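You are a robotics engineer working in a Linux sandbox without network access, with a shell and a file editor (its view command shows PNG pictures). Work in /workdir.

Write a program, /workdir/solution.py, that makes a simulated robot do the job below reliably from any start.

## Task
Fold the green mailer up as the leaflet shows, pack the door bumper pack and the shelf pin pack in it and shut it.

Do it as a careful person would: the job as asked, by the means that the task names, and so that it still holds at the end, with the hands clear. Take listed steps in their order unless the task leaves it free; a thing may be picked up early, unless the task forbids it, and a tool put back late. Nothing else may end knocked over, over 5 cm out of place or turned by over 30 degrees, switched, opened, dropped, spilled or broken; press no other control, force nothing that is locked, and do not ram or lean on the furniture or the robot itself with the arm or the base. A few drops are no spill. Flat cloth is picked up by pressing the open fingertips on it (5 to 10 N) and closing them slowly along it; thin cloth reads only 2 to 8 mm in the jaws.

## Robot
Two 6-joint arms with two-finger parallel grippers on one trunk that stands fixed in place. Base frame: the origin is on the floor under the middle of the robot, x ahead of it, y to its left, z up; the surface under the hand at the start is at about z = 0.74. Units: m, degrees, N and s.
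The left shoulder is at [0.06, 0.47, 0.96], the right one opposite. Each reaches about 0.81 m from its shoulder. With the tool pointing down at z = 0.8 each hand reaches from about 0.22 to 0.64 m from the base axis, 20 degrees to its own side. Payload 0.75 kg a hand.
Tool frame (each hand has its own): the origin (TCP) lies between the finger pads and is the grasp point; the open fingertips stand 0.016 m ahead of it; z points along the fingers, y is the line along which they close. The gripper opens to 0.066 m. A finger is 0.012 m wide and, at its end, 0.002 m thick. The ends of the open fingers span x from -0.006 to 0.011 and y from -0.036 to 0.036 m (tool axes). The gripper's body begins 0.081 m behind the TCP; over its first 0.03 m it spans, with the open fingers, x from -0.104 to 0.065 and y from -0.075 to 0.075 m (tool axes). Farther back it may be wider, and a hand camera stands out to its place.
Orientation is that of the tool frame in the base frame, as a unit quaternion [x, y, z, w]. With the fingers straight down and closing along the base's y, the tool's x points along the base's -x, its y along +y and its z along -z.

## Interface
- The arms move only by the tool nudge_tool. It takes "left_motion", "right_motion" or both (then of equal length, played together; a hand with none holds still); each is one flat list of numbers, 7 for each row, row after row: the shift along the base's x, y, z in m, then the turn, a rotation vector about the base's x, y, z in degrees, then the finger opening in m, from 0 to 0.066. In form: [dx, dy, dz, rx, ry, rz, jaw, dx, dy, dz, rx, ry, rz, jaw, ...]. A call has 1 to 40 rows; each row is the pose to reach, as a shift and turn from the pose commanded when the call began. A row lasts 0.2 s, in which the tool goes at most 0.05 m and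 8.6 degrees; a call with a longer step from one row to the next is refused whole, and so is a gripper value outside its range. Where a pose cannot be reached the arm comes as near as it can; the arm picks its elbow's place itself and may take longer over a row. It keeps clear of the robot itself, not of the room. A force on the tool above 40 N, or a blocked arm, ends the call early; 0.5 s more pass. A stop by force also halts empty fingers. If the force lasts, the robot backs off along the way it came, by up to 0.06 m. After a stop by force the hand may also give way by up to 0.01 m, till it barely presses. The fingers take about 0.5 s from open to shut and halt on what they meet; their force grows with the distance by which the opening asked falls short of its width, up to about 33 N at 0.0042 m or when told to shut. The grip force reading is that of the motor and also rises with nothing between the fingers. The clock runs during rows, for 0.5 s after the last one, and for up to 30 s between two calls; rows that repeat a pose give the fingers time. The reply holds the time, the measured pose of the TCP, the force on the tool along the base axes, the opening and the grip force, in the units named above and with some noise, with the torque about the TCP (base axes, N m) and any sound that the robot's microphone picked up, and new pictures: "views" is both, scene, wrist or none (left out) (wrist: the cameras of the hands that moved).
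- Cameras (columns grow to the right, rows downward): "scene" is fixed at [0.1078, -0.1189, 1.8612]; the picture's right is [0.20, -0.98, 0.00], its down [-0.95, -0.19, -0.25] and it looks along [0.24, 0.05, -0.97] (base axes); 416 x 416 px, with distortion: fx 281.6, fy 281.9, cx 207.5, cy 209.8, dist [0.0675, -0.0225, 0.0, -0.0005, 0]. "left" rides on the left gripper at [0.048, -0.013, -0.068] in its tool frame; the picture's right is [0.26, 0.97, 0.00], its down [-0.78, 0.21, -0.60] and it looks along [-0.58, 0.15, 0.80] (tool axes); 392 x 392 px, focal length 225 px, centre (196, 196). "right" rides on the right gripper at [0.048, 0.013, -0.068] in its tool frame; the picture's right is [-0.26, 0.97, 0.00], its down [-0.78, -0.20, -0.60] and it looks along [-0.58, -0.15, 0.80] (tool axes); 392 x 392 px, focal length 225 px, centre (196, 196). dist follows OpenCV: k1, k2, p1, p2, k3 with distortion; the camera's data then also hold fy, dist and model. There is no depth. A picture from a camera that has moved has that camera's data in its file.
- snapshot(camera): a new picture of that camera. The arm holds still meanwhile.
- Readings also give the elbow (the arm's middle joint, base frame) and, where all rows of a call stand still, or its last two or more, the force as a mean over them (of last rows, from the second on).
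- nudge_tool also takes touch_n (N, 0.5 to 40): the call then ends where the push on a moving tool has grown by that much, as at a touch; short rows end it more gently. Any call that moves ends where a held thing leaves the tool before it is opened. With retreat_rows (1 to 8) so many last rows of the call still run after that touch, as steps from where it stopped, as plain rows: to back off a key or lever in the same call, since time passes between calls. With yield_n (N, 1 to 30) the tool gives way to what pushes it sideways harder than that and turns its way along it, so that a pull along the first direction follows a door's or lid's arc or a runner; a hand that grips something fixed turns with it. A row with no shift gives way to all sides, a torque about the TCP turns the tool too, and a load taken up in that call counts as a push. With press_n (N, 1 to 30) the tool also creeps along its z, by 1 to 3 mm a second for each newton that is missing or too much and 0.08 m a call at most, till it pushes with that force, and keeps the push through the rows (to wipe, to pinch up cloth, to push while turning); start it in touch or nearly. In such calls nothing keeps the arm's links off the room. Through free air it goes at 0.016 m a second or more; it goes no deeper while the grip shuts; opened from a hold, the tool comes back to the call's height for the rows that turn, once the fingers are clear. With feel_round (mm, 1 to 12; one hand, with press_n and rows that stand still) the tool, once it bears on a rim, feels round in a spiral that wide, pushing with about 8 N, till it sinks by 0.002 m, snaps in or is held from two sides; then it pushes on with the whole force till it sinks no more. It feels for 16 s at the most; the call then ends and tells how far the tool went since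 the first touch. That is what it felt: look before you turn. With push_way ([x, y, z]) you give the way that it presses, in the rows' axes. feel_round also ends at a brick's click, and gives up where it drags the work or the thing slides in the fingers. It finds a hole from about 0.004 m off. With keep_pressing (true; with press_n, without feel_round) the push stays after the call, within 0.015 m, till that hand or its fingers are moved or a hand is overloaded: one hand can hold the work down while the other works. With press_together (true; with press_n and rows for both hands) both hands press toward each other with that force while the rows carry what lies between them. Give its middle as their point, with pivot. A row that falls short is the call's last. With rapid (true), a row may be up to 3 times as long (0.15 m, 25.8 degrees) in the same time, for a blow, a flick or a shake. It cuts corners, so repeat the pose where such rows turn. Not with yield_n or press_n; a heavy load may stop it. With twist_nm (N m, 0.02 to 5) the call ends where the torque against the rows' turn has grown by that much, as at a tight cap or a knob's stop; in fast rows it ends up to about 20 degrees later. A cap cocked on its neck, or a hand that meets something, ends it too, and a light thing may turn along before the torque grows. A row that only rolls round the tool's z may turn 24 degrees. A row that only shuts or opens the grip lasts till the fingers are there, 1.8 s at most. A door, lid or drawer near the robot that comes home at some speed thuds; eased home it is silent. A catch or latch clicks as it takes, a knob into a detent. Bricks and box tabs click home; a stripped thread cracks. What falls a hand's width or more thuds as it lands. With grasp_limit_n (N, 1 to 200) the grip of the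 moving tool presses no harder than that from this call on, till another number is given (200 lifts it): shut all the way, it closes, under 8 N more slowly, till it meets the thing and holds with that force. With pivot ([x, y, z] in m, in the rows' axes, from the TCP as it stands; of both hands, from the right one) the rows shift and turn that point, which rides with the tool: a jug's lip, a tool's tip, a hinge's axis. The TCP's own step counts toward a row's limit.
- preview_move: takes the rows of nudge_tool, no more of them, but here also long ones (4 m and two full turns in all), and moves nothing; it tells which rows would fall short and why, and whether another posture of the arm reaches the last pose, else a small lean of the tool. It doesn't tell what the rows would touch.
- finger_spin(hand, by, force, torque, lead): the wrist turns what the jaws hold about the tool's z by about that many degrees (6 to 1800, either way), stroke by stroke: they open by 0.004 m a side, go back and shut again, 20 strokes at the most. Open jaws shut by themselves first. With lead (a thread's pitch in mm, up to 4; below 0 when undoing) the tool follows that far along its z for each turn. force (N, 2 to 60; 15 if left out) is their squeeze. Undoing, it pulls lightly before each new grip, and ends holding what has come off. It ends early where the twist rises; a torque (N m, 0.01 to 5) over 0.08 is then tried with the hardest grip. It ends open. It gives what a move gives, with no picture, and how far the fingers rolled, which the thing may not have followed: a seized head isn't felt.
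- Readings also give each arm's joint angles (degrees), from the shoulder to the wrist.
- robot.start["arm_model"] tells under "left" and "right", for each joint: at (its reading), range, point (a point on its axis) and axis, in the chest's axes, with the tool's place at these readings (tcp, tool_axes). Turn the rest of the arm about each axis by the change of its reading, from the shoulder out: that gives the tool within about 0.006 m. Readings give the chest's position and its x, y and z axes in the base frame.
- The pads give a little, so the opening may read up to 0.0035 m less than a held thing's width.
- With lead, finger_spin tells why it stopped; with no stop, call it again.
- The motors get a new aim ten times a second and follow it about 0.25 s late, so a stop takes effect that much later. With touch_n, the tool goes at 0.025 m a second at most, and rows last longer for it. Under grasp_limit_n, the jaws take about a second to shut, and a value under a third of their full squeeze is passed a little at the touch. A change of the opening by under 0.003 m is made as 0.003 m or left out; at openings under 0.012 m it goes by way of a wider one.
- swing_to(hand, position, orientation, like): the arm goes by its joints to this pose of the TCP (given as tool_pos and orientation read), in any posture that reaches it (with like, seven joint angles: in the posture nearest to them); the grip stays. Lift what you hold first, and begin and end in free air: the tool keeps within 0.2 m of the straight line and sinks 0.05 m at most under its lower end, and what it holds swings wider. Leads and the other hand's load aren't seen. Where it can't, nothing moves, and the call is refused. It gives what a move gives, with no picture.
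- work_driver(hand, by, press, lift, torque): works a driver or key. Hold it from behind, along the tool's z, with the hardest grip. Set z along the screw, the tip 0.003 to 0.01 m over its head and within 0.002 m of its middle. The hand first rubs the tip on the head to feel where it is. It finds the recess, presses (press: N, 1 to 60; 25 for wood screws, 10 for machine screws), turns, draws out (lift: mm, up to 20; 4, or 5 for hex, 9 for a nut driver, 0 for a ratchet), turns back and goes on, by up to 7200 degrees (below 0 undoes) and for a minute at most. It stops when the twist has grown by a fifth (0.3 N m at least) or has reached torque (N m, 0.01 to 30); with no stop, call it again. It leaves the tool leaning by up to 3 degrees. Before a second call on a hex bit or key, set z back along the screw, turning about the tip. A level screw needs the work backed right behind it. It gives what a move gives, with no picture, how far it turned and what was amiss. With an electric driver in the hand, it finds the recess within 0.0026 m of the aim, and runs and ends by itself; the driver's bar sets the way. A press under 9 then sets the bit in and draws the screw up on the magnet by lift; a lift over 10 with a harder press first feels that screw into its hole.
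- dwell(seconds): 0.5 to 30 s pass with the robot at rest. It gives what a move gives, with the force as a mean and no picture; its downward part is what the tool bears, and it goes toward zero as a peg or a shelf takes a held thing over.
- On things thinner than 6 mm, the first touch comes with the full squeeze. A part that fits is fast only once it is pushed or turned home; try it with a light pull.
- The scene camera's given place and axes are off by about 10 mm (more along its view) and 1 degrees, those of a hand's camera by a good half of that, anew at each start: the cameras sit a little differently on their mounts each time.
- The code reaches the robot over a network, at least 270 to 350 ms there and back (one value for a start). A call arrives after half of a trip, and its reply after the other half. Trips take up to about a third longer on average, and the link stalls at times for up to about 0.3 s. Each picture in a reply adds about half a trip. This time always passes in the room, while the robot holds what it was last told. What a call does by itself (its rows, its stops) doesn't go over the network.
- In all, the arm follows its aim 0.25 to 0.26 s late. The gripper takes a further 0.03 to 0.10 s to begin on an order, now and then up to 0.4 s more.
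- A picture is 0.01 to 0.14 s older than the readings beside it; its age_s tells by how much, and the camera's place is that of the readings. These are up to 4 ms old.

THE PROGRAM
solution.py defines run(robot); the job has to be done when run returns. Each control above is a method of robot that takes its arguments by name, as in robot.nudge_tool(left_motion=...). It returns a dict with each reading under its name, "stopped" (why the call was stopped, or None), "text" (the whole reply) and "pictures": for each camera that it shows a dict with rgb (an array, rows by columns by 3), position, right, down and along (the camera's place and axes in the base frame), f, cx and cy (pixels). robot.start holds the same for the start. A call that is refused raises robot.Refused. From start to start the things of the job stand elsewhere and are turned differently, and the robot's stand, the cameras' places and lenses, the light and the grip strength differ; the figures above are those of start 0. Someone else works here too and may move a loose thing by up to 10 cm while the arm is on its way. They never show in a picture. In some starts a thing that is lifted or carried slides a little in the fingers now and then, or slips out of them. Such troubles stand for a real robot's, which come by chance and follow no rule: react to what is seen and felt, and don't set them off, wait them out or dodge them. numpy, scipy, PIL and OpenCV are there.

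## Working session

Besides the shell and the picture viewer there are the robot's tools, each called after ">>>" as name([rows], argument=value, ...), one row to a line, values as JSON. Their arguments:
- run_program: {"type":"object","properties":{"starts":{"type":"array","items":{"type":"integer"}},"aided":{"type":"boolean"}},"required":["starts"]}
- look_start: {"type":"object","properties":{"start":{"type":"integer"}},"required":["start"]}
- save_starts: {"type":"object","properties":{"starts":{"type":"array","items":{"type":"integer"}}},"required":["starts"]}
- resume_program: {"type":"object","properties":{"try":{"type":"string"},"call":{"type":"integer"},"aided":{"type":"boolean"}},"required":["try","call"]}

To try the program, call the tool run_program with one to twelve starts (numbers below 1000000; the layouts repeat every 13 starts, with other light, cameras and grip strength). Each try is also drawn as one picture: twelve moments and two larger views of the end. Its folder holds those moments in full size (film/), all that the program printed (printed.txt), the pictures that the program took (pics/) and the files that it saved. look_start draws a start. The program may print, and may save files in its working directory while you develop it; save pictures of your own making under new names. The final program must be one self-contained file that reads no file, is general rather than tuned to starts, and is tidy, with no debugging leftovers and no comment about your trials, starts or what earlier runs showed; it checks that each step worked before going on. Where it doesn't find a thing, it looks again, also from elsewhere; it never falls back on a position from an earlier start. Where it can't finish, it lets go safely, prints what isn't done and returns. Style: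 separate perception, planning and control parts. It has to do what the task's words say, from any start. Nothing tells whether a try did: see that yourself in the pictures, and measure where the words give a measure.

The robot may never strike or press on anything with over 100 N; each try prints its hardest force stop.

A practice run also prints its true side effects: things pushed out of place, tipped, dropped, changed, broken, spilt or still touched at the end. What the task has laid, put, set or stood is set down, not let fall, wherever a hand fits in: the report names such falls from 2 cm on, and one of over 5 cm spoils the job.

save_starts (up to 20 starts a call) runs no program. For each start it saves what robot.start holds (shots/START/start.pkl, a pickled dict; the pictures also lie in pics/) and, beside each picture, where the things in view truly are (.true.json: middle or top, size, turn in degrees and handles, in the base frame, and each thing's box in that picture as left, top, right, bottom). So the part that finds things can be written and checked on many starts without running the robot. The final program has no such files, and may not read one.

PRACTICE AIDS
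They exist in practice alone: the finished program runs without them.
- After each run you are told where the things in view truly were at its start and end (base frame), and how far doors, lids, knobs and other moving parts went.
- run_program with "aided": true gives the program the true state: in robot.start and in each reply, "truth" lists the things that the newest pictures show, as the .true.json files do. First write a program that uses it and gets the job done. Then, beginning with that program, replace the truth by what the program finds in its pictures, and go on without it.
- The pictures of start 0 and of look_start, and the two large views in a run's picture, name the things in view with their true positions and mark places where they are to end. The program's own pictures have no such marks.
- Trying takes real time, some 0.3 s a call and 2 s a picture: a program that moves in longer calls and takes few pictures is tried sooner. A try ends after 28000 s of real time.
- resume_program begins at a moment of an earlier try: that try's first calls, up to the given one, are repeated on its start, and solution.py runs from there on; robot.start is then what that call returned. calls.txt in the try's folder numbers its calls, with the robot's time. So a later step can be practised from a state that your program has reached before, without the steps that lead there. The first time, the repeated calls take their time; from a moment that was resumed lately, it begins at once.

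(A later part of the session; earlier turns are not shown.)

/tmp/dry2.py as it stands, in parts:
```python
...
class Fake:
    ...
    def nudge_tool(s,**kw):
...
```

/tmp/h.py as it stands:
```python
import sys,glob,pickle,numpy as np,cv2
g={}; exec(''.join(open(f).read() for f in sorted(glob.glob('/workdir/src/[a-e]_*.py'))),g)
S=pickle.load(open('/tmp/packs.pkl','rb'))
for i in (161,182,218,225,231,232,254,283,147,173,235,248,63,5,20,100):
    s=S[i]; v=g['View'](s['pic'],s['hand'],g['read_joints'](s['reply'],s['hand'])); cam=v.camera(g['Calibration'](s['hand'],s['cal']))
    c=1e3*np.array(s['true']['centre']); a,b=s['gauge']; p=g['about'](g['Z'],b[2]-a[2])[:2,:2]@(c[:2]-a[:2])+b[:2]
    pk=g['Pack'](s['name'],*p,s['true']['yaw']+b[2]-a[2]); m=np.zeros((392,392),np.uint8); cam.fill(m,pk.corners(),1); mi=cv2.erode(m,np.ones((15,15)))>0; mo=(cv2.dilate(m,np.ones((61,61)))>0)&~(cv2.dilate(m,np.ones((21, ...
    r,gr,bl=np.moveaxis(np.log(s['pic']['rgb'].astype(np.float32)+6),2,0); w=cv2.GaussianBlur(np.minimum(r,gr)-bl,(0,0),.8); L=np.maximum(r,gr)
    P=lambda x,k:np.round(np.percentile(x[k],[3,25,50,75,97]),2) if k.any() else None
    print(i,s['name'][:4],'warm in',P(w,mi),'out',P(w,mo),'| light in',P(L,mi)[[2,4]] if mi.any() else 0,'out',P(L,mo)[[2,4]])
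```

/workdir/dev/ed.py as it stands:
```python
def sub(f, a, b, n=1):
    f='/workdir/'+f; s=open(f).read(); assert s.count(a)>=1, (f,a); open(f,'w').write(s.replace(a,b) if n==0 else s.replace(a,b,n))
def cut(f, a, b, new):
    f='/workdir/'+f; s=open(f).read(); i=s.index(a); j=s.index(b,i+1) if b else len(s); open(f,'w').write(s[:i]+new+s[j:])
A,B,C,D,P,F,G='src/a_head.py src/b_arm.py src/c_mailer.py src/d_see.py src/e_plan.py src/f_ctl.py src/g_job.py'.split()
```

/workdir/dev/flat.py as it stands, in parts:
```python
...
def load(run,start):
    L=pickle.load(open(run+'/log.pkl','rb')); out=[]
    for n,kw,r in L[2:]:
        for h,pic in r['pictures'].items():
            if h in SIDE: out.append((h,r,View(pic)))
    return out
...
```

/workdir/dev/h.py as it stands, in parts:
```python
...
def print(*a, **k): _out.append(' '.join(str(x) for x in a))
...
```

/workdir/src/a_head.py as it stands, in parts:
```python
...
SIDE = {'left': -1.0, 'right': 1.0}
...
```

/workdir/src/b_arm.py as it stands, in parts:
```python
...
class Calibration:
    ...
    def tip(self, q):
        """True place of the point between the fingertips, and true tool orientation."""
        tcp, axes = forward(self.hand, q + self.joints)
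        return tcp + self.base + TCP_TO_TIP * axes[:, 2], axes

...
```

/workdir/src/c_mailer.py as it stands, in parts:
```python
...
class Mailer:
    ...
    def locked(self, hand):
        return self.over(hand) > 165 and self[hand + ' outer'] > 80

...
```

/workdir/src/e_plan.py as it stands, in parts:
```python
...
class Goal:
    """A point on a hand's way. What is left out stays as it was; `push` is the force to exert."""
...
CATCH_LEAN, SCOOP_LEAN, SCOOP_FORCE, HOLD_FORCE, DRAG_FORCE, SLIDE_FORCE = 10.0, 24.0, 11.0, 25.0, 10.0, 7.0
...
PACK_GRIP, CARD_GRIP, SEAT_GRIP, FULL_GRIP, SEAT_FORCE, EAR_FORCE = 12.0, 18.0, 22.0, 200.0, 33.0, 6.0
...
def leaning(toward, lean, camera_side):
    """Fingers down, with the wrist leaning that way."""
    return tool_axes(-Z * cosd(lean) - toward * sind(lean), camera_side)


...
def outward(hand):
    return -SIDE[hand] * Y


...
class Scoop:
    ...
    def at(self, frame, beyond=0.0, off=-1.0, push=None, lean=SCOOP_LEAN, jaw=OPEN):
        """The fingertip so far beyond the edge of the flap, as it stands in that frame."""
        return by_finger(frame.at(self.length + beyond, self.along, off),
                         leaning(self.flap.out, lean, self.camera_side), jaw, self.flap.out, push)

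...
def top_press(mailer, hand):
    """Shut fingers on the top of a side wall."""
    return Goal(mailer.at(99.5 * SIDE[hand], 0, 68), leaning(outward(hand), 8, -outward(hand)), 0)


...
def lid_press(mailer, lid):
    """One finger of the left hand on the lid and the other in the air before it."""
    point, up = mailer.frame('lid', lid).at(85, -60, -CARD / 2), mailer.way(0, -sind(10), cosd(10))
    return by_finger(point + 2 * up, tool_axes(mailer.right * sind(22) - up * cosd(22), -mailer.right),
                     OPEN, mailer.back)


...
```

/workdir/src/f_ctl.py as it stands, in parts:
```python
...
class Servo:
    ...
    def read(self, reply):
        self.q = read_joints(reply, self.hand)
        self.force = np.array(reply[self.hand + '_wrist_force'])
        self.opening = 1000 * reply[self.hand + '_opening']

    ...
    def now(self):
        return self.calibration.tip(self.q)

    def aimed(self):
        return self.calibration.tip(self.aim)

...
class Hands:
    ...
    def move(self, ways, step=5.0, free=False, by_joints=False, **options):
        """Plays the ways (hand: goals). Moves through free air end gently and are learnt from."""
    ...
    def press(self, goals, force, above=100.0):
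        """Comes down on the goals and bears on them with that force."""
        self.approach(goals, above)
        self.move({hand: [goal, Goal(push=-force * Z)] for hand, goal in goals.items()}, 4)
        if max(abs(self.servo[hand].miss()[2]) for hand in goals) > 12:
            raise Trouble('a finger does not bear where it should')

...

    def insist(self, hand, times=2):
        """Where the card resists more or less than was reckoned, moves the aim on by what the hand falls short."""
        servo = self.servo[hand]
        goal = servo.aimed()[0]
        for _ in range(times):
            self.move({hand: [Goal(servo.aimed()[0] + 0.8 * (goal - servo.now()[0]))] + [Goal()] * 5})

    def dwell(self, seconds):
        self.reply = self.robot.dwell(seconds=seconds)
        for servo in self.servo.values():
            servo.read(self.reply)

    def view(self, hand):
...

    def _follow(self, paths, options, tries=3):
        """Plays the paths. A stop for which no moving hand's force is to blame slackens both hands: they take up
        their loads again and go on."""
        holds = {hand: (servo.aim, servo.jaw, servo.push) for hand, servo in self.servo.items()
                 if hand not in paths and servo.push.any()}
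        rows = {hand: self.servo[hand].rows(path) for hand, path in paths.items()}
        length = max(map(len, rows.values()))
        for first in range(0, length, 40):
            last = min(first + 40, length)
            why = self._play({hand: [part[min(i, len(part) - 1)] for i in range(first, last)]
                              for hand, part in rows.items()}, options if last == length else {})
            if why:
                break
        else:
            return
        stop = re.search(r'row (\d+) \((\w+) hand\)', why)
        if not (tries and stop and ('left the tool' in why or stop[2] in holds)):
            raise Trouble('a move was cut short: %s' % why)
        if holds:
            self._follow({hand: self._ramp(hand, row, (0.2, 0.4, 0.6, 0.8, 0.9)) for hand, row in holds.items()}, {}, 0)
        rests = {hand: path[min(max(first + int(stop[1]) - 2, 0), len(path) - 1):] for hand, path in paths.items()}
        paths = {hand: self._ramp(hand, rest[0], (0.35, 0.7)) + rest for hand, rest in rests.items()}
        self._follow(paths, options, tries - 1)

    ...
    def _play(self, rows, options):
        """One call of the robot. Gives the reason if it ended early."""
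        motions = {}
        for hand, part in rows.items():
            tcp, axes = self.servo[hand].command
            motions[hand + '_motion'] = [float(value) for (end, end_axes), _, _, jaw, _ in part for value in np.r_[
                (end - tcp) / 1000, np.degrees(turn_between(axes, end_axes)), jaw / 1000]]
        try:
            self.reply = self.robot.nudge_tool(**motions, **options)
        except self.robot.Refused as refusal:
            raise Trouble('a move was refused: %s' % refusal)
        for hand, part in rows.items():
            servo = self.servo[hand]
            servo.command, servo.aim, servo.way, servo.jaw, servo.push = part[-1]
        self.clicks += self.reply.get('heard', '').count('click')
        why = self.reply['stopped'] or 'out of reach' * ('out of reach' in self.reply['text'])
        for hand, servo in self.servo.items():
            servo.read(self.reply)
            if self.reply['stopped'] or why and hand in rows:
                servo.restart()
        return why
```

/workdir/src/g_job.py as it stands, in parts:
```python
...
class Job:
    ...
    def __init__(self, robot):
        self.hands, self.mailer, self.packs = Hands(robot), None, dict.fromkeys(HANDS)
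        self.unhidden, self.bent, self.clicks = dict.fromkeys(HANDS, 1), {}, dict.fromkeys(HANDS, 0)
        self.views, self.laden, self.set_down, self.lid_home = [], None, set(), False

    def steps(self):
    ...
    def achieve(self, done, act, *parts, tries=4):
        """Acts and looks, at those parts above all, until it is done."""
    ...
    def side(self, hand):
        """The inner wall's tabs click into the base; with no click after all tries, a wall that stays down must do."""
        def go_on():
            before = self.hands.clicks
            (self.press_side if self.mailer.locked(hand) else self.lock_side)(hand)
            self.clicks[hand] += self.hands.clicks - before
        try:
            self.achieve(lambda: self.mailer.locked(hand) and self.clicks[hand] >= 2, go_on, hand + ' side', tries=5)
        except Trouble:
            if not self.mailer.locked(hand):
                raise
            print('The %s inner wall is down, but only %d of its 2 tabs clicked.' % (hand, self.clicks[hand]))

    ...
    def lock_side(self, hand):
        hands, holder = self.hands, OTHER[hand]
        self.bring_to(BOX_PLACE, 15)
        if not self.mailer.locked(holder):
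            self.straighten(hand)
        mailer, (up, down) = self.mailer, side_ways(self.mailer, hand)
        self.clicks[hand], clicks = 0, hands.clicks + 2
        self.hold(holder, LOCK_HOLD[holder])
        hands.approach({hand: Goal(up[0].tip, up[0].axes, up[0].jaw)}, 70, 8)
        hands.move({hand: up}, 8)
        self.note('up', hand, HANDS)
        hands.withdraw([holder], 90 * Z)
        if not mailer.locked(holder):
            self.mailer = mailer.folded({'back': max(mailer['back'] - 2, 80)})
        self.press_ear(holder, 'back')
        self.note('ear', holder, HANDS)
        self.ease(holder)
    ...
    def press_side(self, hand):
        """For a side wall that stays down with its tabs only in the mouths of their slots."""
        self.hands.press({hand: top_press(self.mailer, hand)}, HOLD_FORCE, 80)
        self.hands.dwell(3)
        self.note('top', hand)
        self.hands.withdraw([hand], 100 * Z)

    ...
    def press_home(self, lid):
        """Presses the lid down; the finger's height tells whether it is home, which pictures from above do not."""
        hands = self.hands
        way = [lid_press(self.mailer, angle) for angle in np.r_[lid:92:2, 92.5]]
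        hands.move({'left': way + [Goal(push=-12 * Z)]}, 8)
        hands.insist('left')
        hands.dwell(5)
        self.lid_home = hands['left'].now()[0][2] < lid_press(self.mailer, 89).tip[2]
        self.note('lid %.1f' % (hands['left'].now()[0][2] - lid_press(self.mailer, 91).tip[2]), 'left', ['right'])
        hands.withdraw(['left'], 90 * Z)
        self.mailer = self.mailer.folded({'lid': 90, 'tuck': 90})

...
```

```bash
cd /workdir && python3 - <<'E'
import pickle, numpy as np, glob
for run,c in (('084_start59',451),('084_start64',346)):
    L=pickle.load(open('/workdir/runs/%s/log.pkl'%run,'rb'))
    for t in L[c][2]['truth']:
        if 'left' in t['name'] and 'wall' in t['name'] or 'tab' in t['name'] or t['name']=='green mailer': print(run,{k:v for k,v in t.items() if k not in('box',)})
    print([(i,e[2]['stopped'][:70]) for i,e in enumerate(L) if e[2].get('stopped')])
# states around clicks
for run in sorted(glob.glob('/workdir/runs/084_*')):
    L=pickle.load(open(run+'/log.pkl','rb'))
    ks=[i for i,e in enumerate(L) if e[2].get('heard')]
    for k,h in zip(ks,('right','left')):
        s=''
        for i in (k-2,k-1,k,k+1):
            T={t['name'].replace('green mailer ',''):t for t in L[i][2].get('truth') or []}
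            try: o,t,n=[T[h+x]['now'] for x in (' outer wall',' wall top',' inner wall')]
            except KeyError: s+=' ?'; continue
            r=np.radians; u=103.2+63.2*np.cos(r(o))+6.7*np.cos(r(o+t))+60.9*np.cos(r(o+t+n)); z=63.2*np.sin(r(o))+6.7*np.sin(r(o+t))+60.9*np.sin(r(o+t+n))
            s+=' | %.1f/%.1f/%.1f u%.1f z%.2f'%(o,t,n,u,z)
        print(run[-8:],h,s)
L=pickle.load(open('/workdir/runs/084_start59/log.pkl','rb'))
for i in list(range(374,412)):
    T={t['name'].replace('green mailer ',''):t for t in L[i][2].get('truth') or []}
    try: o,t,n=[T['left'+x]['now'] for x in (' outer wall',' wall top',' inner wall')]
    except KeyError: continue
    r=np.radians; u=103.2+63.2*np.cos(r(o))+6.7*np.cos(r(o+t))+60.9*np.cos(r(o+t+n)); z=63.2*np.sin(r(o))+6.7*np.sin(r(o+t))+60.9*np.sin(r(o+t+n))
    if L[i][0]!='snapshot': print(i,'%.1f/%.1f/%.1f u%.1f z%.2f'%(o,t,n,u,z),end=' ; ')
E
```

```text
084_start59 {'name': 'green mailer', 'centre': [0.362, 0.074, 0.741], 'size': [0.206, 0.128, 0.003], 'yaw': -92.0, 'tilt': 0, 'foot_top_z': [0.74, 0.743]}
084_start59 {'name': 'green mailer left wall top', 'centre': [0.366, 0.174, 0.804], 'moves': 'turns', 'axis': [1.0, -0.04, 0.0], 'pivot': [0.367, 0.178, 0.804], 'now': 92.1, 'shut_open': [90.0, 0.0]}
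084_start59 {'name': 'green mailer left outer wall', 'centre': [0.367, 0.178, 0.773], 'moves': 'turns', 'axis': [1.0, -0.04, 0.0], 'pivot': [0.367, 0.177, 0.741], 'now': 89.6, 'shut_open': [90.0, 0.0]}
084_start59 {'name': 'green mailer left inner wall', 'centre': [0.366, 0.17, 0.773], 'handles': [[0.366, 0.17, 0.75]], 'moves': 'turns', 'axis': [1.0, -0.04, 0.0], 'pivot': [0.366, 0.171, 0.804], 'now': 87.3, 'shut_open': [90.0, 0.0]}
[(245, 'stopped in row 5 (left hand): the force on the tool passed its limit a'), (567, 'stopped in row 20 (left hand): the held thing left the tool; the comma'), (592, 'stopped in row 3 (left hand): the force on the tool passed its limit a'), (613, 'stopped in row 3 (left hand): the force on the tool passed its limit a'), (634, 'stopped in row 4 (left hand): the force on the tool passed its limit a'), (655, 'stopped in row 3 (left hand): the force on the tool passed its limit a'), (676, 'stopped in row 3 (left hand): the force on the tool passed its limit a'), (697, 'stopped in row 3 (left hand): the force on the tool passed its limit a')]
084_start64 {'name': 'green mailer', 'centre': [0.356, 0.077, 0.741], 'size': [0.206, 0.128, 0.003], 'yaw': -91.0, 'tilt': 0, 'foot_top_z': [0.74, 0.743]}
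084_start64 {'name': 'green mailer left wall top', 'centre': [0.357, 0.178, 0.805], 'moves': 'turns', 'axis': [1.0, -0.02, 0.0], 'pivot': [0.357, 0.181, 0.804], 'now': 83.9, 'shut_open': [90.0, 0.0]}
084_start64 {'name': 'green mailer left outer wall', 'centre': [0.357, 0.181, 0.773], 'moves': 'turns', 'axis': [1.0, -0.02, 0.0], 'pivot': [0.357, 0.181, 0.741], 'now': 89.6, 'shut_open': [90.0, 0.0]}
084_start64 {'name': 'green mailer left inner wall', 'centre': [0.357, 0.174, 0.774], 'handles': [[0.357, 0.173, 0.751]], 'moves': 'turns', 'axis': [1.0, -0.02, 0.0], 'pivot': [0.357, 0.174, 0.805], 'now': 95.4, 'shut_open': [90.0, 0.0]}
[(440, 'stopped in row 5 (left hand): the held thing left the tool; the comman')]
start120 right  | 90.0/68.4/111.6 u97.0 z4.77 | 89.8/75.9/104.4 u97.0 z3.95 | 89.7/80.2/100.1 u96.9 z3.47 | 89.7/80.2/100.1 u96.9 z3.47
start120 left  | 90.1/68.1/111.9 u97.0 z4.79 | 90.0/70.4/109.7 u97.0 z4.55 | 89.7/80.9/99.4 u96.9 z3.39 | 89.7/80.9/99.4 u96.9 z3.39
start138 right  | 90.1/67.9/112.1 u97.0 z4.81 | 90.0/71.0/109.1 u97.0 z4.48 | 89.7/80.4/99.9 u96.9 z3.45 | 89.7/80.5/99.8 u96.9 z3.44
start138 left  | 89.7/78.8/101.5 u97.0 z3.63 | 89.7/79.0/101.3 u97.0 z3.61 | 90.3/80.8/99.6 u97.0 z3.34 | 90.3/80.8/99.6 u97.0 z3.34
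_start27 right  | 90.2/64.6/115.3 u97.0 z5.15 | 89.8/76.8/103.5 u97.0 z3.85 | 89.7/80.6/99.7 u96.9 z3.43 | 89.7/80.6/99.7 u96.9 z3.43
_start27 left  | 90.0/69.0/111.0 u96.9 z4.70 | 89.8/76.0/104.3 u97.0 z3.94 | 89.7/80.9/99.5 u97.0 z3.39 | 89.7/80.9/99.5 u97.0 z3.39
_start41 right  | 89.7/79.2/101.2 u97.1 z3.59 | 89.7/79.3/101.0 u97.0 z3.58 | 90.4/80.1/100.2 u96.9 z3.41 | 90.4/80.2/100.2 u97.0 z3.40
_start41 left  | 89.7/77.5/102.8 u97.0 z3.78 | 89.7/77.6/102.7 u97.0 z3.77 | 90.3/81.7/98.7 u97.0 z3.24 | 90.3/81.7/98.7 u97.0 z3.24
_start44 right  | 90.3/77.8/102.5 u97.0 z3.68 | 90.3/77.9/102.4 u96.9 z3.67 | 89.7/80.1/100.2 u96.9 z3.49 | 89.7/80.1/100.2 u96.9 z3.49
_start44 left  | 90.0/68.5/111.5 u97.0 z4.76 | 89.9/72.3/107.8 u96.9 z4.35 | 89.7/80.3/100.0 u96.9 z3.46 | 89.7/80.4/99.9 u96.9 z3.45
_start51 right  | 89.7/79.7/100.7 u97.1 z3.53 | 89.7/79.7/100.6 u96.9 z3.53 | 89.7/79.0/100.2 u95.8 z3.62 | 89.7/79.0/100.2 u95.8 z3.62
_start51 left  | 90.0/70.9/109.2 u97.0 z4.49 | 90.0/70.9/109.2 u97.0 z4.49 | 89.7/80.9/99.4 u96.9 z3.39 | 89.6/80.9/98.4 u95.9 z3.42
_start52 right  | 90.1/68.1/111.9 u97.0 z4.79 | 90.0/70.6/109.5 u97.0 z4.53 | 89.7/80.7/99.7 u97.0 z3.42 | 89.7/80.7/99.7 u97.0 z3.42
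_start52 left  | 90.1/67.0/113.0 u97.0 z4.91 | 90.0/68.9/111.1 u96.9 z4.71 | 89.7/80.9/99.4 u96.9 z3.39 | 89.7/80.9/99.4 u96.9 z3.39
_start53 right  | 89.7/79.7/100.7 u97.1 z3.53 | 89.7/79.9/100.5 u97.0 z3.51 | 90.3/81.1/99.3 u97.0 z3.31 | 90.3/81.1/99.3 u97.0 z3.31
_start53 left  | 90.2/64.7/115.2 u97.0 z5.14 | 90.2/65.8/114.1 u97.0 z5.02 | 89.7/80.9/99.5 u97.0 z3.39 | 89.7/80.9/99.5 u97.0 z3.39
_start59 right  | 90.0/70.8/109.3 u97.0 z4.50 | 89.9/71.4/108.7 u97.0 z4.45 | 90.3/80.4/99.9 u96.9 z3.39 | 90.3/80.4/99.9 u96.9 z3.39
_start62 right  | 90.1/66.7/113.2 u96.9 z4.94 | 89.9/72.9/107.3 u97.0 z4.28 | 89.7/81.7/98.7 u97.0 z3.30 | 89.7/81.7/98.7 u97.0 z3.30
_start62 left  | 90.1/67.0/113.0 u97.0 z4.91 | 90.0/69.3/110.7 u96.9 z4.67 | 89.7/80.8/99.5 u96.9 z3.40 | 89.7/80.8/99.5 u96.9 z3.40
_start64 right  | 90.1/65.6/114.3 u97.0 z5.06 | 90.1/66.2/113.7 u97.0 z4.99 | 89.7/81.0/99.4 u97.0 z3.38 | 89.7/81.2/99.1 u96.9 z3.36
_start64 left  | 89.7/79.2/101.1 u97.0 z3.59 | 89.7/79.6/100.7 u96.9 z3.54 | 90.4/85.4/95.0 u96.9 z2.80 | 90.4/85.4/95.0 u96.9 z2.80
_start69 right  | 90.1/66.6/113.3 u96.9 z4.95 | 90.0/68.8/111.2 u97.0 z4.72 | 89.7/81.3/99.1 u97.0 z3.35 | 89.7/81.3/99.1 u97.0 z3.35
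_start69 left  | 90.0/68.9/111.1 u96.9 z4.71 | 89.9/71.0/109.1 u97.0 z4.49 | 89.7/82.2/98.2 u97.0 z3.24 | 89.7/82.2/98.2 u97.0 z3.24
375 90.3/63.2/116.6 u97.0 z5.29 ; 376 89.7/79.7/100.6 u96.9 z3.53 ; 378 90.3/82.4/98.0 u97.0 z3.16 ; 380 89.7/82.7/97.7 u97.0 z3.19 ; 382 90.4/85.0/95.4 u96.9 z2.84 ; 384 89.6/85.3/95.1 u97.0 z2.89 ; 386 90.4/87.6/92.9 u97.0 z2.54 ; 388 89.6/87.8/92.7 u97.1 z2.60 ; 390 90.4/89.7/90.8 u97.0 z2.29 ; 392 89.6/90.0/90.4 u96.9 z2.35 ; 394 90.4/91.9/88.6 u97.0 z2.04 ; 396 89.6/92.1/88.4 u97.1 z2.10 ; 398 90.4/93.8/86.7 u97.0 z1.82 ; 400 89.6/93.9/86.6 u97.1 z1.89 ; 402 90.3/94.2/86.3 u97.0 z1.78 ; 404 89.6/92.1/87.3 u95.9 z2.11 ; 405 89.6/92.1/87.3 u95.9 z2.11 ; 406 89.6/92.1/87.3 u95.9 z2.11 ; 409 89.6/92.1/87.3 u95.9 z2.11 ; 
```

```bash
cd /workdir; python3 - <<'E'
import pickle, numpy as np, glob
for run in sorted(glob.glob('/workdir/runs/08[14]_*')+glob.glob('/workdir/runs/063_*')):
    try: L=pickle.load(open(run+'/log.pkl','rb'))
    except Exception as e: continue
    T={}
    for e in L: T.update({t['name'].replace('green mailer ',''):t for t in e[2].get('truth') or []})
    print(run[-12:],' '.join('%s=%.1f'%(''.join(w[0] for w in k.split()),t['now']) for k,t in sorted(T.items()) if 'now' in t))
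print({k:t['shut_open'] for k,t in T.items() if 'now' in t})
E
grep -n -A12 "^def wall_grip\|^def side_squeeze\|^def side_ways\|^def ear_press" src/e_plan.py; cat src/a_head.py | sed -n 1,71p; sed -n 1,40p src/e_plan.py
```

```text
/063_start27 bw=90.9 fw=89.4 lbe=89.6 lfe=89.6 liw=98.1 llw=89.1 low=89.6 lwt=81.2 l=91.2 rbe=89.6 rfe=93.3 riw=100.5 rlw=91.7 row=89.7 rwt=78.7 tf=88.4
/063_start51 bw=-0.0 fw=0.0 lbe=0.0 lfe=-0.0 liw=0.0 llw=0.0 low=0.0 lwt=0.0 l=0.0 rbe=0.0 rfe=-0.0 riw=0.0 rlw=0.0 row=0.0 rwt=0.0 tf=-0.0
/063_start53 bw=90.9 fw=89.4 lbe=89.6 lfe=89.6 liw=97.9 llw=92.9 low=89.6 lwt=81.4 l=91.2 rbe=89.6 rfe=93.7 riw=100.1 rlw=92.2 row=89.7 rwt=79.1 tf=88.4
/063_start59 bw=90.7 fw=89.4 lbe=89.6 lfe=89.6 liw=97.4 llw=89.1 low=89.6 lwt=81.8 l=91.3 rbe=89.6 rfe=89.6 riw=100.1 rlw=92.7 row=89.7 rwt=79.1 tf=88.2
/063_start63 bw=90.7 fw=89.4 lbe=89.6 lfe=89.6 liw=96.7 llw=92.7 low=89.6 lwt=82.6 l=91.4 rbe=89.6 rfe=89.6 riw=100.9 rlw=90.6 row=89.7 rwt=78.3 tf=88.1
/063_start64 bw=91.1 fw=89.3 lbe=89.6 lfe=89.6 liw=96.1 llw=92.9 low=89.6 lwt=83.2 l=91.0 rbe=89.6 rfe=89.9 riw=99.4 rlw=91.7 row=89.6 rwt=79.9 tf=88.6
/063_start65 bw=91.0 fw=89.3 lbe=89.6 lfe=89.6 liw=98.0 llw=91.2 low=89.6 lwt=81.2 l=91.1 rbe=89.6 rfe=89.6 riw=101.6 rlw=92.0 row=89.7 rwt=77.6 tf=88.5
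/063_start66 bw=90.9 fw=89.4 lbe=89.6 lfe=89.6 liw=98.8 llw=91.7 low=89.6 lwt=80.4 l=91.2 rbe=89.6 rfe=89.6 riw=98.9 rlw=93.0 row=89.6 rwt=80.3 tf=88.4
/063_start67 bw=91.1 fw=89.3 lbe=89.6 lfe=89.6 liw=98.1 llw=91.8 low=89.6 lwt=81.1 l=91.0 rbe=89.6 rfe=89.6 riw=96.0 rlw=92.3 row=89.6 rwt=83.3 tf=88.6
/063_start68 bw=90.9 fw=89.4 lbe=89.6 lfe=89.6 liw=97.0 llw=93.1 low=89.6 lwt=82.3 l=91.2 rbe=89.6 rfe=89.6 riw=101.3 rlw=92.1 row=89.7 rwt=77.9 tf=88.4
/063_start69 bw=90.9 fw=89.4 lbe=89.6 lfe=89.6 liw=97.9 llw=92.8 low=89.6 lwt=81.3 l=91.2 rbe=89.6 rfe=89.6 riw=100.6 rlw=92.4 row=89.7 rwt=78.6 tf=88.3
/063_start70 bw=91.1 fw=89.3 lbe=89.6 lfe=89.6 liw=97.8 llw=92.4 low=89.6 lwt=81.5 l=91.1 rbe=89.6 rfe=89.6 riw=100.5 rlw=92.7 row=89.7 rwt=78.7 tf=88.5
081_start134 bw=91.1 fw=89.3 lbe=89.6 lfe=89.6 liw=99.0 llw=92.4 low=89.6 lwt=80.3 l=91.0 rbe=89.6 rfe=89.6 riw=97.3 rlw=92.8 row=89.6 rwt=82.0 tf=88.6
081_start137 bw=90.8 fw=89.4 lbe=89.6 lfe=89.6 liw=96.6 llw=93.0 low=89.6 lwt=82.7 l=91.3 rbe=89.6 rfe=89.6 riw=95.2 rlw=91.9 row=89.6 rwt=84.1 tf=88.3
081_start138 bw=91.1 fw=89.3 lbe=89.6 lfe=89.6 liw=98.7 llw=92.7 low=89.6 lwt=80.6 l=91.1 rbe=89.6 rfe=93.6 riw=97.4 rlw=92.0 row=89.6 rwt=81.8 tf=88.5
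084_start120 bw=91.2 fw=89.2 lbe=89.6 lfe=89.6 liw=97.7 llw=92.6 low=89.6 lwt=81.5 l=90.9 rbe=89.6 rfe=89.6 riw=96.5 rlw=89.1 row=89.6 rwt=82.8 tf=88.7
084_start138 bw=91.2 fw=89.2 lbe=89.6 lfe=89.6 liw=98.6 llw=91.3 low=89.6 lwt=80.6 l=90.9 rbe=89.6 rfe=92.0 riw=96.5 rlw=91.8 row=89.6 rwt=82.8 tf=88.7
/084_start27 bw=91.1 fw=89.3 lbe=89.6 lfe=89.6 liw=97.5 llw=91.9 low=89.6 lwt=81.7 l=91.0 rbe=89.6 rfe=92.0 riw=96.4 rlw=92.5 row=89.6 rwt=82.9 tf=88.6
/084_start41 bw=91.1 fw=89.2 lbe=89.6 lfe=89.6 liw=97.8 llw=93.1 low=89.6 lwt=81.4 l=91.0 rbe=89.8 rfe=89.6 riw=100.4 rlw=92.5 row=89.7 rwt=78.9 tf=88.6
/084_start44 bw=91.0 fw=89.4 lbe=89.6 lfe=89.6 liw=98.1 llw=89.1 low=89.6 lwt=81.1 l=91.1 rbe=89.6 rfe=89.6 riw=100.3 rlw=93.4 row=89.7 rwt=78.9 tf=88.5
/084_start51 bw=91.0 fw=89.3 lbe=89.6 lfe=89.6 liw=98.3 llw=92.5 low=89.6 lwt=80.9 l=91.1 rbe=89.6 rfe=89.6 riw=99.6 rlw=92.4 row=89.7 rwt=79.6 tf=88.5
/084_start52 bw=91.1 fw=89.3 lbe=89.6 lfe=89.6 liw=97.9 llw=90.7 low=89.6 lwt=81.4 l=91.0 rbe=89.6 rfe=89.6 riw=94.0 rlw=92.9 row=89.6 rwt=85.3 tf=88.6
/084_start53 bw=91.1 fw=89.3 lbe=89.6 lfe=89.6 liw=97.0 llw=92.9 low=89.6 lwt=82.2 l=91.0 rbe=89.6 rfe=93.6 riw=99.5 rlw=93.1 row=89.6 rwt=79.8 tf=88.6
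/084_start59 bw=90.6 fw=89.4 lbe=89.6 lfe=89.6 liw=87.4 llw=89.3 low=89.6 lwt=92.0 l=91.5 rbe=89.6 rfe=89.6 riw=95.5 rlw=94.3 row=89.6 rwt=83.8 tf=88.1
/084_start62 bw=91.2 fw=89.2 lbe=89.6 lfe=89.6 liw=98.1 llw=92.4 low=89.6 lwt=81.2 l=91.0 rbe=89.8 rfe=89.8 riw=96.4 rlw=98.8 row=89.6 rwt=82.9 tf=88.6
/084_start64 bw=91.0 fw=89.3 lbe=89.6 lfe=89.6 liw=95.4 llw=92.3 low=89.6 lwt=83.9 l=91.1 rbe=89.6 rfe=89.6 riw=93.7 rlw=89.1 row=89.6 rwt=85.6 tf=88.5
/084_start69 bw=90.8 fw=89.4 lbe=89.6 lfe=89.6 liw=95.9 llw=93.6 low=89.6 lwt=83.4 l=91.4 rbe=89.6 rfe=89.6 riw=95.5 rlw=92.2 row=89.6 rwt=83.9 tf=88.2
{'left wall top': [90.0, 0.0], 'left inner wall': [90.0, 0.0], 'left outer wall': [90.0, 0.0], 'left back ear': [90.0, 0.0], 'left front ear': [90.0, 0.0], 'left lid wing': [90.0, 0.0], 'right outer wall': [90.0, 0.0], 'right front ear': [90.0, 0.0], 'right wall top': [90.0, 0.0], 'back wall': [90.0, 0.0], 'right inner wall': [90.0, 0.0], 'front wall': [90.0, 0.0], 'right back ear': [90.0, 0.0], 'right lid wing': [90.0, 0.0], 'lid': [90.0, 0.0], 'tuck flap': [90.0, 0.0]}
264:def ear_press(mailer, hand, wall, share, force):
265-    """Shut fingers on an ear's top edge, or on the side wall over it, that share of the way to where the ear stands
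266-    square and its wall upright."""
267-    name = '%s %s ear' % (hand, wall)
268-    square = {wall: 93, name: min(mailer[name], 90 - 0.5 * max(mailer[name] - 95, 0))}
269-    ear = mailer.folded({crease: mailer[crease] + share * (angle - mailer[crease])
270-                         for crease, angle in square.items()}).frame(name)
271-    height = 128.5 if mailer.locked(hand) else 123
272-    return Goal(ear.at(28, height if wall == 'back' else -height),
273-                leaning(outward(hand), 8, -outward(hand)), 0, -force * Z)
274-
275-
276-def side_folded(mailer, hand, outer, over):
--
291:def side_ways(mailer, hand):
292-    """The way that raises a side wall from where it stands and tips its inner wall into the box, and the way that turns
293-    that one on down. An inner wall that has been over before is left alone till it has passed over the ears."""
294-    outer, over, level = mailer[hand + ' outer'] - 6, mailer.over(hand) - 6, (86, 92, 47, 28)
295-    if over > 55:
296-        rise = [(outer, min(over - 10, 82), 44, 28 + 0.8 * (86 - outer)), (84, 80, 47, 30), level]
297-        first = straddle(mailer, hand, *rise[0], OPEN)
298-        way = [first.shifted(-55 * first.axes[:, 2]), first]
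299-    else:
300-        rise = [(outer, over, 48, 28, 56), (76, 60, 48, 28, 56), (*level, 62)]
301-        way = [straddle(mailer, hand, *rise[0])]
302-    stages = [level, (86, 105, 45, 22), (86.5, 126, 46.5, 12), (87, 148, 48, 2), (88, 156, 53, -3)]
303-    return (way + [straddle(mailer, hand, *row) for row in between(rise, 7)],
--
307:def wall_grip(mailer, hand, lean):
308-    """Fingers on both faces of the doubled side wall, leaning in over the box by that angle."""
309-    return straddle(mailer, hand, 90, 180, 48, -lean, 8)
310-
311-
312:def side_squeeze(mailer, hand, start, height, lean):
313-    """From `start`, the fingers shut on the side wall at that height. Meanwhile they lean in, so that the inner one
314-    lifts the tabs along the base and does not jam them."""
315-    shut, upright = wall_grip(mailer, hand, lean), wall_grip(mailer, hand, 0).axes
316-    end = np.r_[shut.tip[:2], height]
317-    return [Goal(start.tip + share * (end - start.tip), shut.axes, start.jaw + share * (8 - start.jaw), 0 * Z)
318-            for share in np.linspace(0.2, 1, 5)] + [Goal(end, jaw=0)] * 7 + [Goal(axes=upright)] * 3
319-
320-
321-def top_press(mailer, hand):
322-    """Shut fingers on the top of a side wall."""
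323-    return Goal(mailer.at(99.5 * SIDE[hand], 0, 68), leaning(outward(hand), 8, -outward(hand)), 0)
324-
"""Folds the green mailer, packs the two packs in it and shuts it.

Lengths are in mm, angles of card and tool in degrees, joint angles in radians.
The parts: geometry, perception, planning, control, and the job itself.
"""
import re
from contextlib import suppress
from itertools import product

import cv2
import numpy as np
from scipy.ndimage import map_coordinates
from scipy.optimize import least_squares
from scipy.spatial.transform import Rotation

HANDS = ('left', 'right')
SIDE = {'left': -1.0, 'right': 1.0}
OTHER = {'left': 'right', 'right': 'left'}
TABLE = 740.0
X, Y, Z = np.eye(3)


class Trouble(Exception):
    """A step did not go as planned."""


# ======================================================================= geometry

def sind(angle):
    return np.sin(np.radians(angle))


def cosd(angle):
    return np.cos(np.radians(angle))


def wrap(angle, period=360.0):
    return (angle + period / 2) % period - period / 2


def unit(vector):
    vector = np.asarray(vector, float)
    return vector / np.linalg.norm(vector, axis=-1, keepdims=True)


def turn(vector):
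    """Rotation matrix of a rotation vector in radians."""
    angle = float(np.sqrt(np.dot(vector, vector)))
    if angle < 1e-12:
        return np.eye(3)
    x, y, z = np.asarray(vector) / angle
    cross = np.array([[0, -z, y], [z, 0, -x], [-y, x, 0]])
    return np.eye(3) + np.sin(angle) * cross + (1 - np.cos(angle)) * cross @ cross


def about(axis, angle):
    return turn(np.radians(angle) * np.asarray(axis, float))


def turn_between(start, end):
    """Rotation vector (radians, base axes) that takes one orientation to the other."""
    return Rotation.from_matrix(end @ start.T).as_rotvec()


def tool_axes(along, camera_side):
    """Tool orientation with the fingers along one direction and the camera toward another."""
    z = unit(along)
    x = unit(camera_side - z * np.dot(camera_side, z))
    return np.c_[x, np.cross(z, x), z]


# ======================================================================= planning

class Goal:
    """A point on a hand's way. What is left out stays as it was; `push` is the force to exert."""

    def __init__(self, tip=None, axes=None, jaw=None, push=None):
        self.tip, self.axes, self.jaw, self.push = tip, axes, jaw, push

    def shifted(self, shift):
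        return Goal(self.tip + shift, self.axes, self.jaw, self.push)


WALL_PLACE, LID_PLACE = (412.0, 85.0, -78.0), (335.0, 35.0, -90.0)
BOX_PLACE, PACKING_PLACE = (361.0, 80.0, -91.0), (351.0, -8.0, -85.0)
PACK_OF = {'left': 'shelf pin pack', 'right': 'door bumper pack'}
PARKING = {'left': (340.0, 450.0), 'right': (360.0, -375.0)}
DOWN, GRASP_HEIGHT, GRASP_LEAN = tool_axes(-Z, -X), 5.0, 10.0
SURVEY = {
    'left': [(66, 4, 122, -52, 51, -31), (57, 6, 117, 15, 40, 42), (42, 5, 126, 72, 27, 18), (11, 21, 144, 114, 77, 1),
             (19, 49, 65, 65, 75, 110), (26, 50, 64, 48, 108, -18), (29, 55, 43, 18, 108, -58)],
    'right': [(81, 19, 113, -80, 61, -35), (31, 47, 65, 70, 72, 93), (24, 30, 113, 104, 61, 58),
              (53, 0, 126, 75, 24, 37), (54, 19, 116, 49, 27, 16), (35, 52, 64, 57, 90, 21),
              (38, 54, 35, 13, 107, -68)]}
FRONT_HOLD, LID_HOLD, CRANK_HOLD = (-21, 28, -0.73, 0.27, -14), (30, 187, 0.35, -0.4, -100), (-14, 7, 0.09, -0.37, 54)
FLAP_HOLD = (200, -15, 0.4, 0, -90)
EAR_CAMERA = {'front': -30, 'back': -50}
OVERFOLD = {'front': (150, 89, 162), 'back': (153, 84, 160), 'front ear': (147, 90, 165), 'back ear': (150, 90, 165),
            'tuck': (122, 71, 140), 'wing': (155, 91, 172)}
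ASIDE = {'left': (-45, -4, -0.05, -0.02, 86), 'right': (42, -1, 0.14, -0.07, 86)}
LOCK_HOLD = {'left': (-21, 4, -0.35, -0.04, 34), 'right': (25, 12, 0.31, -0.32, 130)}
WING_HOLD = {'left': (0, 33, 0, -0.37, 91), 'right': (31, 8, 0.28, -0.28, 112)}
CATCH_LEAN, SCOOP_LEAN, SCOOP_FORCE, HOLD_FORCE, DRAG_FORCE, SLIDE_FORCE = 10.0, 24.0, 11.0, 25.0, 10.0, 7.0
CLOSE, FAR = 210.0, 330.0
PACK_GRIP, CARD_GRIP, SEAT_GRIP, FULL_GRIP, SEAT_FORCE, EAR_FORCE = 12.0, 18.0, 22.0, 200.0, 33.0, 6.0
STIFFNESS, KEPT, TABLE_FRICTION = 0.035, 0.56, 0.72
CRANK = [(0, 0, 45, 0), (20, 3, 35, 5), (45, 5, 10, 12), (65, 0, -5, 15), (80, -12, -5, 18), (95, -22, -5, 20),
         (108, -30, 0, 22), (118, -36, 0, 24)]
SIDE_RISE = [(0, 0, 4, 36), (8, 12, 20, 36), (30, 24, 20, 30), (55, 40, 20, 24), (78, 56, 20, 24)]
```

```bash
cd /workdir && sed -n 276,306p src/e_plan.py; python3 - <<'E'
import pickle, numpy as np, glob
np.set_printoptions(precision=1,suppress=True,linewidth=200)
for run,h,rng in (('084_start59','left',range(369,406)),('084_start41','right',range(284,302)),('084_start51','right',range(300,323)),('084_start27','right',range(300,310)),('084_start44','right',range(288,303)),('084_start53','right',range(316,333))):
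    L=pickle.load(open('/workdir/runs/%s/log.pkl'%run,'rb'))
    s=run+' '
    for i in rng:
        n,kw,r,_=L[i]
        if n!='nudge_tool' or h+'_motion' not in kw: continue
        T={t['name'].replace('green mailer ',''):t for t in r.get('truth') or []}
        s+='%d z%.1f F%.0f g%.0f t%.1f; '%(i,1e3*r[h+'_tool_pos'][2]-756,r[h+'_wrist_force'][2],r[h+'_grip_force'],T.get(h+' wall top',{}).get('now',0))
    print(s)
E
```

```text
def side_folded(mailer, hand, outer, over):
    return mailer.folded(side_angles(hand, outer, over))


def straddle(mailer, hand, outer, over, radius, lean, jaw=None):
    """One fingertip on the inner side wall's outer face; the other, unless `jaw` is given, on the outer wall's."""
    folded = side_folded(mailer, hand, outer, over)
    point, wall = folded.frame(hand + ' inner').at(radius, 0, -CARD / 2), folded.frame(hand + ' outer')
    out = SIDE[hand] * mailer.right
    axes = about(mailer.right, 7) @ leaning(out, lean, -mailer.back)
    if jaw is None:
        jaw = (CARD / 2 + (point - wall.origin) @ wall.normal) / abs(axes[:, 1] @ wall.normal)
    return by_finger(point, axes, jaw, -out, -np.interp(outer + over, [140, 180, 225, 240], [0, 3, 3, 0]) * Z)


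def side_ways(mailer, hand):
    """The way that raises a side wall from where it stands and tips its inner wall into the box, and the way that turns
    that one on down. An inner wall that has been over before is left alone till it has passed over the ears."""
    outer, over, level = mailer[hand + ' outer'] - 6, mailer.over(hand) - 6, (86, 92, 47, 28)
    if over > 55:
        rise = [(outer, min(over - 10, 82), 44, 28 + 0.8 * (86 - outer)), (84, 80, 47, 30), level]
        first = straddle(mailer, hand, *rise[0], OPEN)
        way = [first.shifted(-55 * first.axes[:, 2]), first]
    else:
        rise = [(outer, over, 48, 28, 56), (76, 60, 48, 28, 56), (*level, 62)]
        way = [straddle(mailer, hand, *rise[0])]
    stages = [level, (86, 105, 45, 22), (86.5, 126, 46.5, 12), (87, 148, 48, 2), (88, 156, 53, -3)]
    return (way + [straddle(mailer, hand, *row) for row in between(rise, 7)],
            [straddle(mailer, hand, *row) for row in between(stages, 5)])


084_start59 372 z24.4 F-2 g33 t62.5; 375 z23.4 F26 g32 t63.2; 376 z21.4 F22 g20 t79.7; 378 z19.9 F22 g33 t82.4; 380 z19.1 F27 g21 t82.7; 382 z17.7 F23 g33 t85.0; 384 z16.8 F26 g21 t85.3; 386 z15.7 F22 g33 t87.6; 388 z14.9 F26 g21 t87.8; 390 z13.6 F28 g33 t89.7; 392 z12.1 F25 g21 t90.0; 394 z11.2 F26 g33 t91.9; 396 z10.0 F26 g20 t92.1; 398 z8.8 F23 g32 t93.8; 400 z7.7 F26 g21 t93.9; 402 z6.5 F24 g33 t94.2; 404 z9.4 F-2 g0 t92.1; 405 z70.7 F-4 g0 t92.1; 
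084_start41 285 z23.4 F-2 g26 t60.8; 288 z23.0 F29 g26 t62.2; 289 z21.4 F28 g27 t66.8; 291 z20.6 F30 g27 t70.1; 293 z18.5 F29 g27 t72.7; 295 z18.1 F28 g26 t76.2; 297 z16.5 F28 g27 t79.2; 299 z15.3 F30 g27 t80.1; 301 z16.1 F-2 g0 t78.7; 
084_start51 301 z24.8 F3 g1 t77.0; 307 z25.0 F-2 g20 t62.7; 310 z21.5 F22 g20 t66.5; 311 z16.9 F22 g21 t70.6; 313 z10.9 F17 g22 t74.4; 315 z11.0 F21 g21 t76.2; 317 z5.9 F19 g22 t78.9; 319 z6.6 F18 g22 t79.7; 321 z18.0 F1 g0 t79.0; 322 z117.9 F-2 g0 t79.0; 
084_start27 303 z25.1 F-2 g26 t64.6; 306 z23.4 F24 g26 t76.8; 307 z21.7 F30 g26 t80.6; 309 z23.8 F1 g0 t82.2; 
084_start44 292 z23.5 F-3 g24 t62.0; 295 z22.0 F27 g24 t63.6; 296 z20.4 F25 g24 t73.7; 298 z18.9 F26 g24 t77.8; 300 z18.0 F30 g24 t80.1; 302 z20.3 F1 g0 t78.8; 
084_start53 320 z22.7 F-3 g30 t61.0; 323 z22.5 F29 g30 t62.0; 324 z14.8 F23 g19 t71.7; 326 z15.4 F22 g32 t77.8; 328 z12.5 F21 g21 t79.7; 330 z12.7 F25 g32 t81.1; 332 z18.1 F-2 g0 t78.9; 
```

```bash
cd /workdir && cat > /tmp/e.py <<'E'
exec(open('/workdir/dev/ed.py').read())
sub(P,'''    """Shut fingers on the top of a side wall."""
    return Goal(mailer.at(99.5 * SIDE[hand], 0, 68), leaning(outward(hand), 8, -outward(hand)), 0)
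''','''    """Shut fingers across the top of a side wall, leaning in so that they bear on its inner edge."""
    out = SIDE[hand] * mailer.right
    return Goal(mailer.at(97.5 * SIDE[hand], 0, 68), leaning(out, -5, -out), 0)
''')
sub(F,'''    def insist(self, hand, times=2):
        """Where the card resists more or less than was reckoned, moves the aim on by what the hand falls short."""
        servo = self.servo[hand]
        goal = servo.aimed()[0]
        for _ in range(times):
            self.move(''','''    def insist(self, hand, times=2, limit=np.inf):
        """Where the card resists more or less than was reckoned, moves the aim on by what the hand falls short,
        unless it bears down with the `limit` already."""
        servo = self.servo[hand]
        goal = servo.aimed()[0]
        for _ in range(times):
            if servo.force[2] > limit:
                return
            self.move(''')
sub(F,'''        self.reply = self.robot.dwell(seconds=seconds)
        for servo in self.servo.values():
            servo.read(self.reply)
''','''        self._take(self.robot.dwell(seconds=seconds))
''')
sub(F,'''    def _follow(self, paths, options, tries=3):''','''    def _take(self, reply):
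        self.reply = reply
        self.clicks += reply.get('heard', '').count('click')
        for servo in self.servo.values():
            servo.read(reply)

    def _follow(self, paths, options, tries=3):''')
sub(F,'''            self.reply = self.robot.nudge_tool(**motions, **options)
''','''            self._take(self.robot.nudge_tool(**motions, **options))
''')
sub(F,'''        self.clicks += self.reply.get('heard', '').count('click')
        why =''','''        why =''')
sub(F,'''            servo.read(self.reply)
            if self.reply['stopped'] or''','''            if self.reply['stopped'] or''')
sub(G,'''        self.views, self.laden, self.set_down, self.lid_home = [], None, set(), False
''','''        self.views, self.laden, self.pressed, self.set_down, self.lid_home = [], None, set(), set(), False
''')
sub(G,'''        """The inner wall's tabs click into the base; with no click after all tries, a wall that stays down must do."""
        def go_on():''','''        """The inner wall's tabs click into the base and are pressed home; with no click after all tries, a wall that
        stays down must do."""
        def is_home():
            return self.mailer.locked(hand) and self.clicks[hand] >= 2 and hand in self.pressed

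        def go_on():''')
sub(G,'''self.achieve(lambda: self.mailer.locked(hand) and self.clicks[hand] >= 2, go_on, hand + ' side', tries=5)''','''self.achieve(is_home, go_on, hand + ' side', tries=6)''')
sub(G,'''        self.clicks[hand], clicks = 0, hands.clicks + 2
''','''        self.clicks[hand], clicks = 0, hands.clicks + 2
        self.pressed.discard(hand)
''')
sub(G,'''        """For a side wall that stays down with its tabs only in the mouths of their slots."""
        self.hands.press({hand: top_press(self.mailer, hand)}, HOLD_FORCE, 80)
        self.hands.dwell(3)
''','''        """Drives the tabs of a side wall that stays down all the way into their slots."""
        self.hands.press({hand: top_press(self.mailer, hand)}, HOLD_FORCE, 80)
        self.hands.dwell(5)
        self.pressed.add(hand)
''')
sub(G,'''        """Presses the lid down; the finger's height tells whether it is home, which pictures from above do not."""
        hands = self.hands
''','''        """Presses the lid down. Pictures from above do not tell whether it is home, but the finger does: it gets low
        enough, or nearly so while it bears hard."""
        hands, servo = self.hands, self.hands['left']
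''')
sub(G,'''        hands.insist('left')
        hands.dwell(5)
        self.lid_home = hands['left'].now()[0][2] < lid_press(self.mailer, 89).tip[2]
''','''        hands.insist('left', limit=LID_FORCE + 2)
        hands.dwell(5)
        self.lid_home = servo.now()[0][2] < lid_press(self.mailer, 89 if servo.force[2] < LID_FORCE else 86.5).tip[2]
''')
sub(P,'''PACK_GRIP, CARD_GRIP, SEAT_GRIP, FULL_GRIP, SEAT_FORCE, EAR_FORCE = 12.0, 18.0, 22.0, 200.0, 33.0, 6.0
''','''PACK_GRIP, CARD_GRIP, SEAT_GRIP, FULL_GRIP = 12.0, 18.0, 22.0, 200.0
SEAT_FORCE, EAR_FORCE, LID_FORCE = 33.0, 6.0, 20.0
''')
E
python3 /tmp/e.py; python3 dev/wrap.py; grep -n -A4 "^def leaning\|^def outward" src/*.py; cat dev/build.py; python3 dev/o.py 084_start41 7 8 | grep -v rock; python3 dev/o.py 084_start51 7 8 | grep "==\|S2"
```

```text
src/e_plan.py:48:def leaning(toward, lean, camera_side):
src/e_plan.py-49-    """Fingers down, with the wrist leaning that way."""
src/e_plan.py-50-    return tool_axes(-Z * cosd(lean) - toward * sind(lean), camera_side)
src/e_plan.py-51-
src/e_plan.py-52-
--
src/e_plan.py:58:def outward(hand):
src/e_plan.py-59-    return -SIDE[hand] * Y
src/e_plan.py-60-
src/e_plan.py-61-
src/e_plan.py-62-def viewing(hand, target, toward, distance, camera_side=-X):
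# build.py FIRST LAST [run folder with checkpoint] [true] [x=extra.py]
import sys,glob,pickle,zlib,base64
a=sys.argv[1:]; first,last=int(a[0]),int(a[1]); run=next((x for x in a[2:] if x[0].isdigit()),None); ck=None
if run:
    run=glob.glob('/workdir/runs/%s*'%run)[0]; CK=pickle.load(open(run+'/ck.pkl','rb')); raw=pickle.dumps({**pickle.loads(CK[next((x for x in a[2:] if x[0]=='c' and x[1:].isdigit()),first)]),'U':CK['fingers']}); ck=base64.b64encode(zlib.compress(raw)).decode(); print('resume',run.split('/')[-1],'call',pickle.loads(raw)['n'])
src=''.join(open(f).read() for f in sorted(glob.glob('/workdir/src/[a-g]_*.py')))
ex=''.join(open(x[2:]).read() for x in a if x.startswith('x='))
open('/workdir/solution.py','w').write(src+'\nFIRST, LAST, TRUE_EYES, CHECKPOINT = %r\n'%((first,last,'true' in a,ck),)+open('/workdir/dev/h.py').read()+ex)
# 084_start41
== 7 c240
255 S2 @367 83 -89.5 front=92 back=81.6 lid=-35 lfe=88 lbe=87 lo=46 lt=8 li=8 lw=6 rfe=94 rbe=90 ro=46 rt=10 ri=11 | mf0.05 e0.5 0.1 -0.1
265 up @366 83 -89.6 front=92 back=81.9 lfe=89 lbe=88 lo=48 rfe=95 rbe=92 ro=90.5 rt=50 ri=41 | miss [ 5 1.5 -1 ] F [ 4.1 -1.8 3 ] op 61.6
272 ear @366 85 -89.5 li=15 lw=8 ri=39 | miss [0.3 1 0.8] F [2.7 4.4 3.5] op 0.0
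275 ease @366 85 -89.5 rt=52 | miss [ 0.6 -1.2 -0.5] F [ 0.4 -0 -2.4] op 0.0
278 eased @366 85 -89.5 | miss [ 1.8 -1.2 0.9] F [ 0.1 1 -1.9] op 0.0
281 mid @366 86 -89.5 rfe=92 rbe=89 ro=88.6 rt=70.6 ri=86.1 | miss [ 2 -0.1 2.6] F [ 1.2 0.6 -3 ] op 0.0
284 over @368 86 -90.6 | miss [-1.1 -0.4 2.7] F [ 2.8 -0.9 2 ] op 30.8
287 shut @367 84 -90.1 lbe=83 lo=46 rfe=90 ro=90.4 rt=60.7 ri=118.9 | miss [ 1.5 -0 0 ] F [-5.4 3 -2.5] op 8.0
sound 299  click, click
306 S2 @368 84 -90.6 back=87.1 lbe=82 lo=41 | mf0.05 e0.9 -0.2 -0.4 back+5 rfe+5
== 8 c306
317 up @367 84 -90.5 back=87.7 lbe=90 lo=90.4 lt=50 li=36 | miss [-2.7 0.8 0.5] F [-3.4 -1.6 3.8] op 61.6
325 ear @368 82 -90.3 | miss [1.3 6.5 4 ] F [-5.9 4.7 6.1] op 0.0
328 ease @368 82 -90.8 | miss [0.1 2.1 1.8] F [-2.4 1.5 -1.1] op 0.0
331 eased @368 82 -90.8 lt=52 | miss [ 0.2 2.1 -0.5] F [-3.8 3.3 -1.4] op 0.0
334 mid @367 82 -90.6 lo=88.9 lt=98.1 li=55 | miss [0.3 1.9 0.3] F [-3.5 2.9 0.3] op 0.0
337 over @368 82 -90.3 li=57 | miss [0.6 0.4 3 ] F [-2.6 -2.9 1.9] op 29.4
340 shut @369 81 -90.3 lt=68.1 li=111.9 | miss [0.8 1.2 1.9] F [ 2.7 3.4 -1.4] op 8.0
sound 344  click, click
351 S2 @368 82 -89.9 lw=9 | mf0.05 e0.3 -0.1 0.0 lbe-7 rfe+5
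== 7 c262
277 S2 @363 81 -90.5 front=91 back=81.1 lid=-33 lfe=89 lbe=87 lo=48 lt=7 li=7 lw=10 rfe=94 rbe=89 ro=46 rt=10 ri=11 | mf0.02 e-0.1 0.3 0.0
326 S2 @364 81 -90.6 back=86.6 lbe=82 lo=35 lw=13 | mf0.02 e1.3 1.0 0.2 back+3 lw+5 rfe+4
== 8 c326
367 S2 @363 80 -90.2 | mf0.02 e0.0 0.3 0.2 lbe-8 lw+5 rfe+4
```

```bash
cd /workdir && python3 dev/build.py 0 12 && python3 dev/dry.py 7 q=1 | tail -5; python3 dev/build.py 7 9 084_start41 c306
```

```text
   41 place_blank>bring_to>drag  :: r/elbowHI 5
   125 ears>push_ears  :: r/LEAFLET 19
   126 ears>push_ears  :: r/HULL 10 r/LEAFLET 16 r/elbow5 18
   293 pack>put_in>pick_up  :: r/LEAFLET 22
dry 319 calls 1283 s
resume 084_start41 call 306
```

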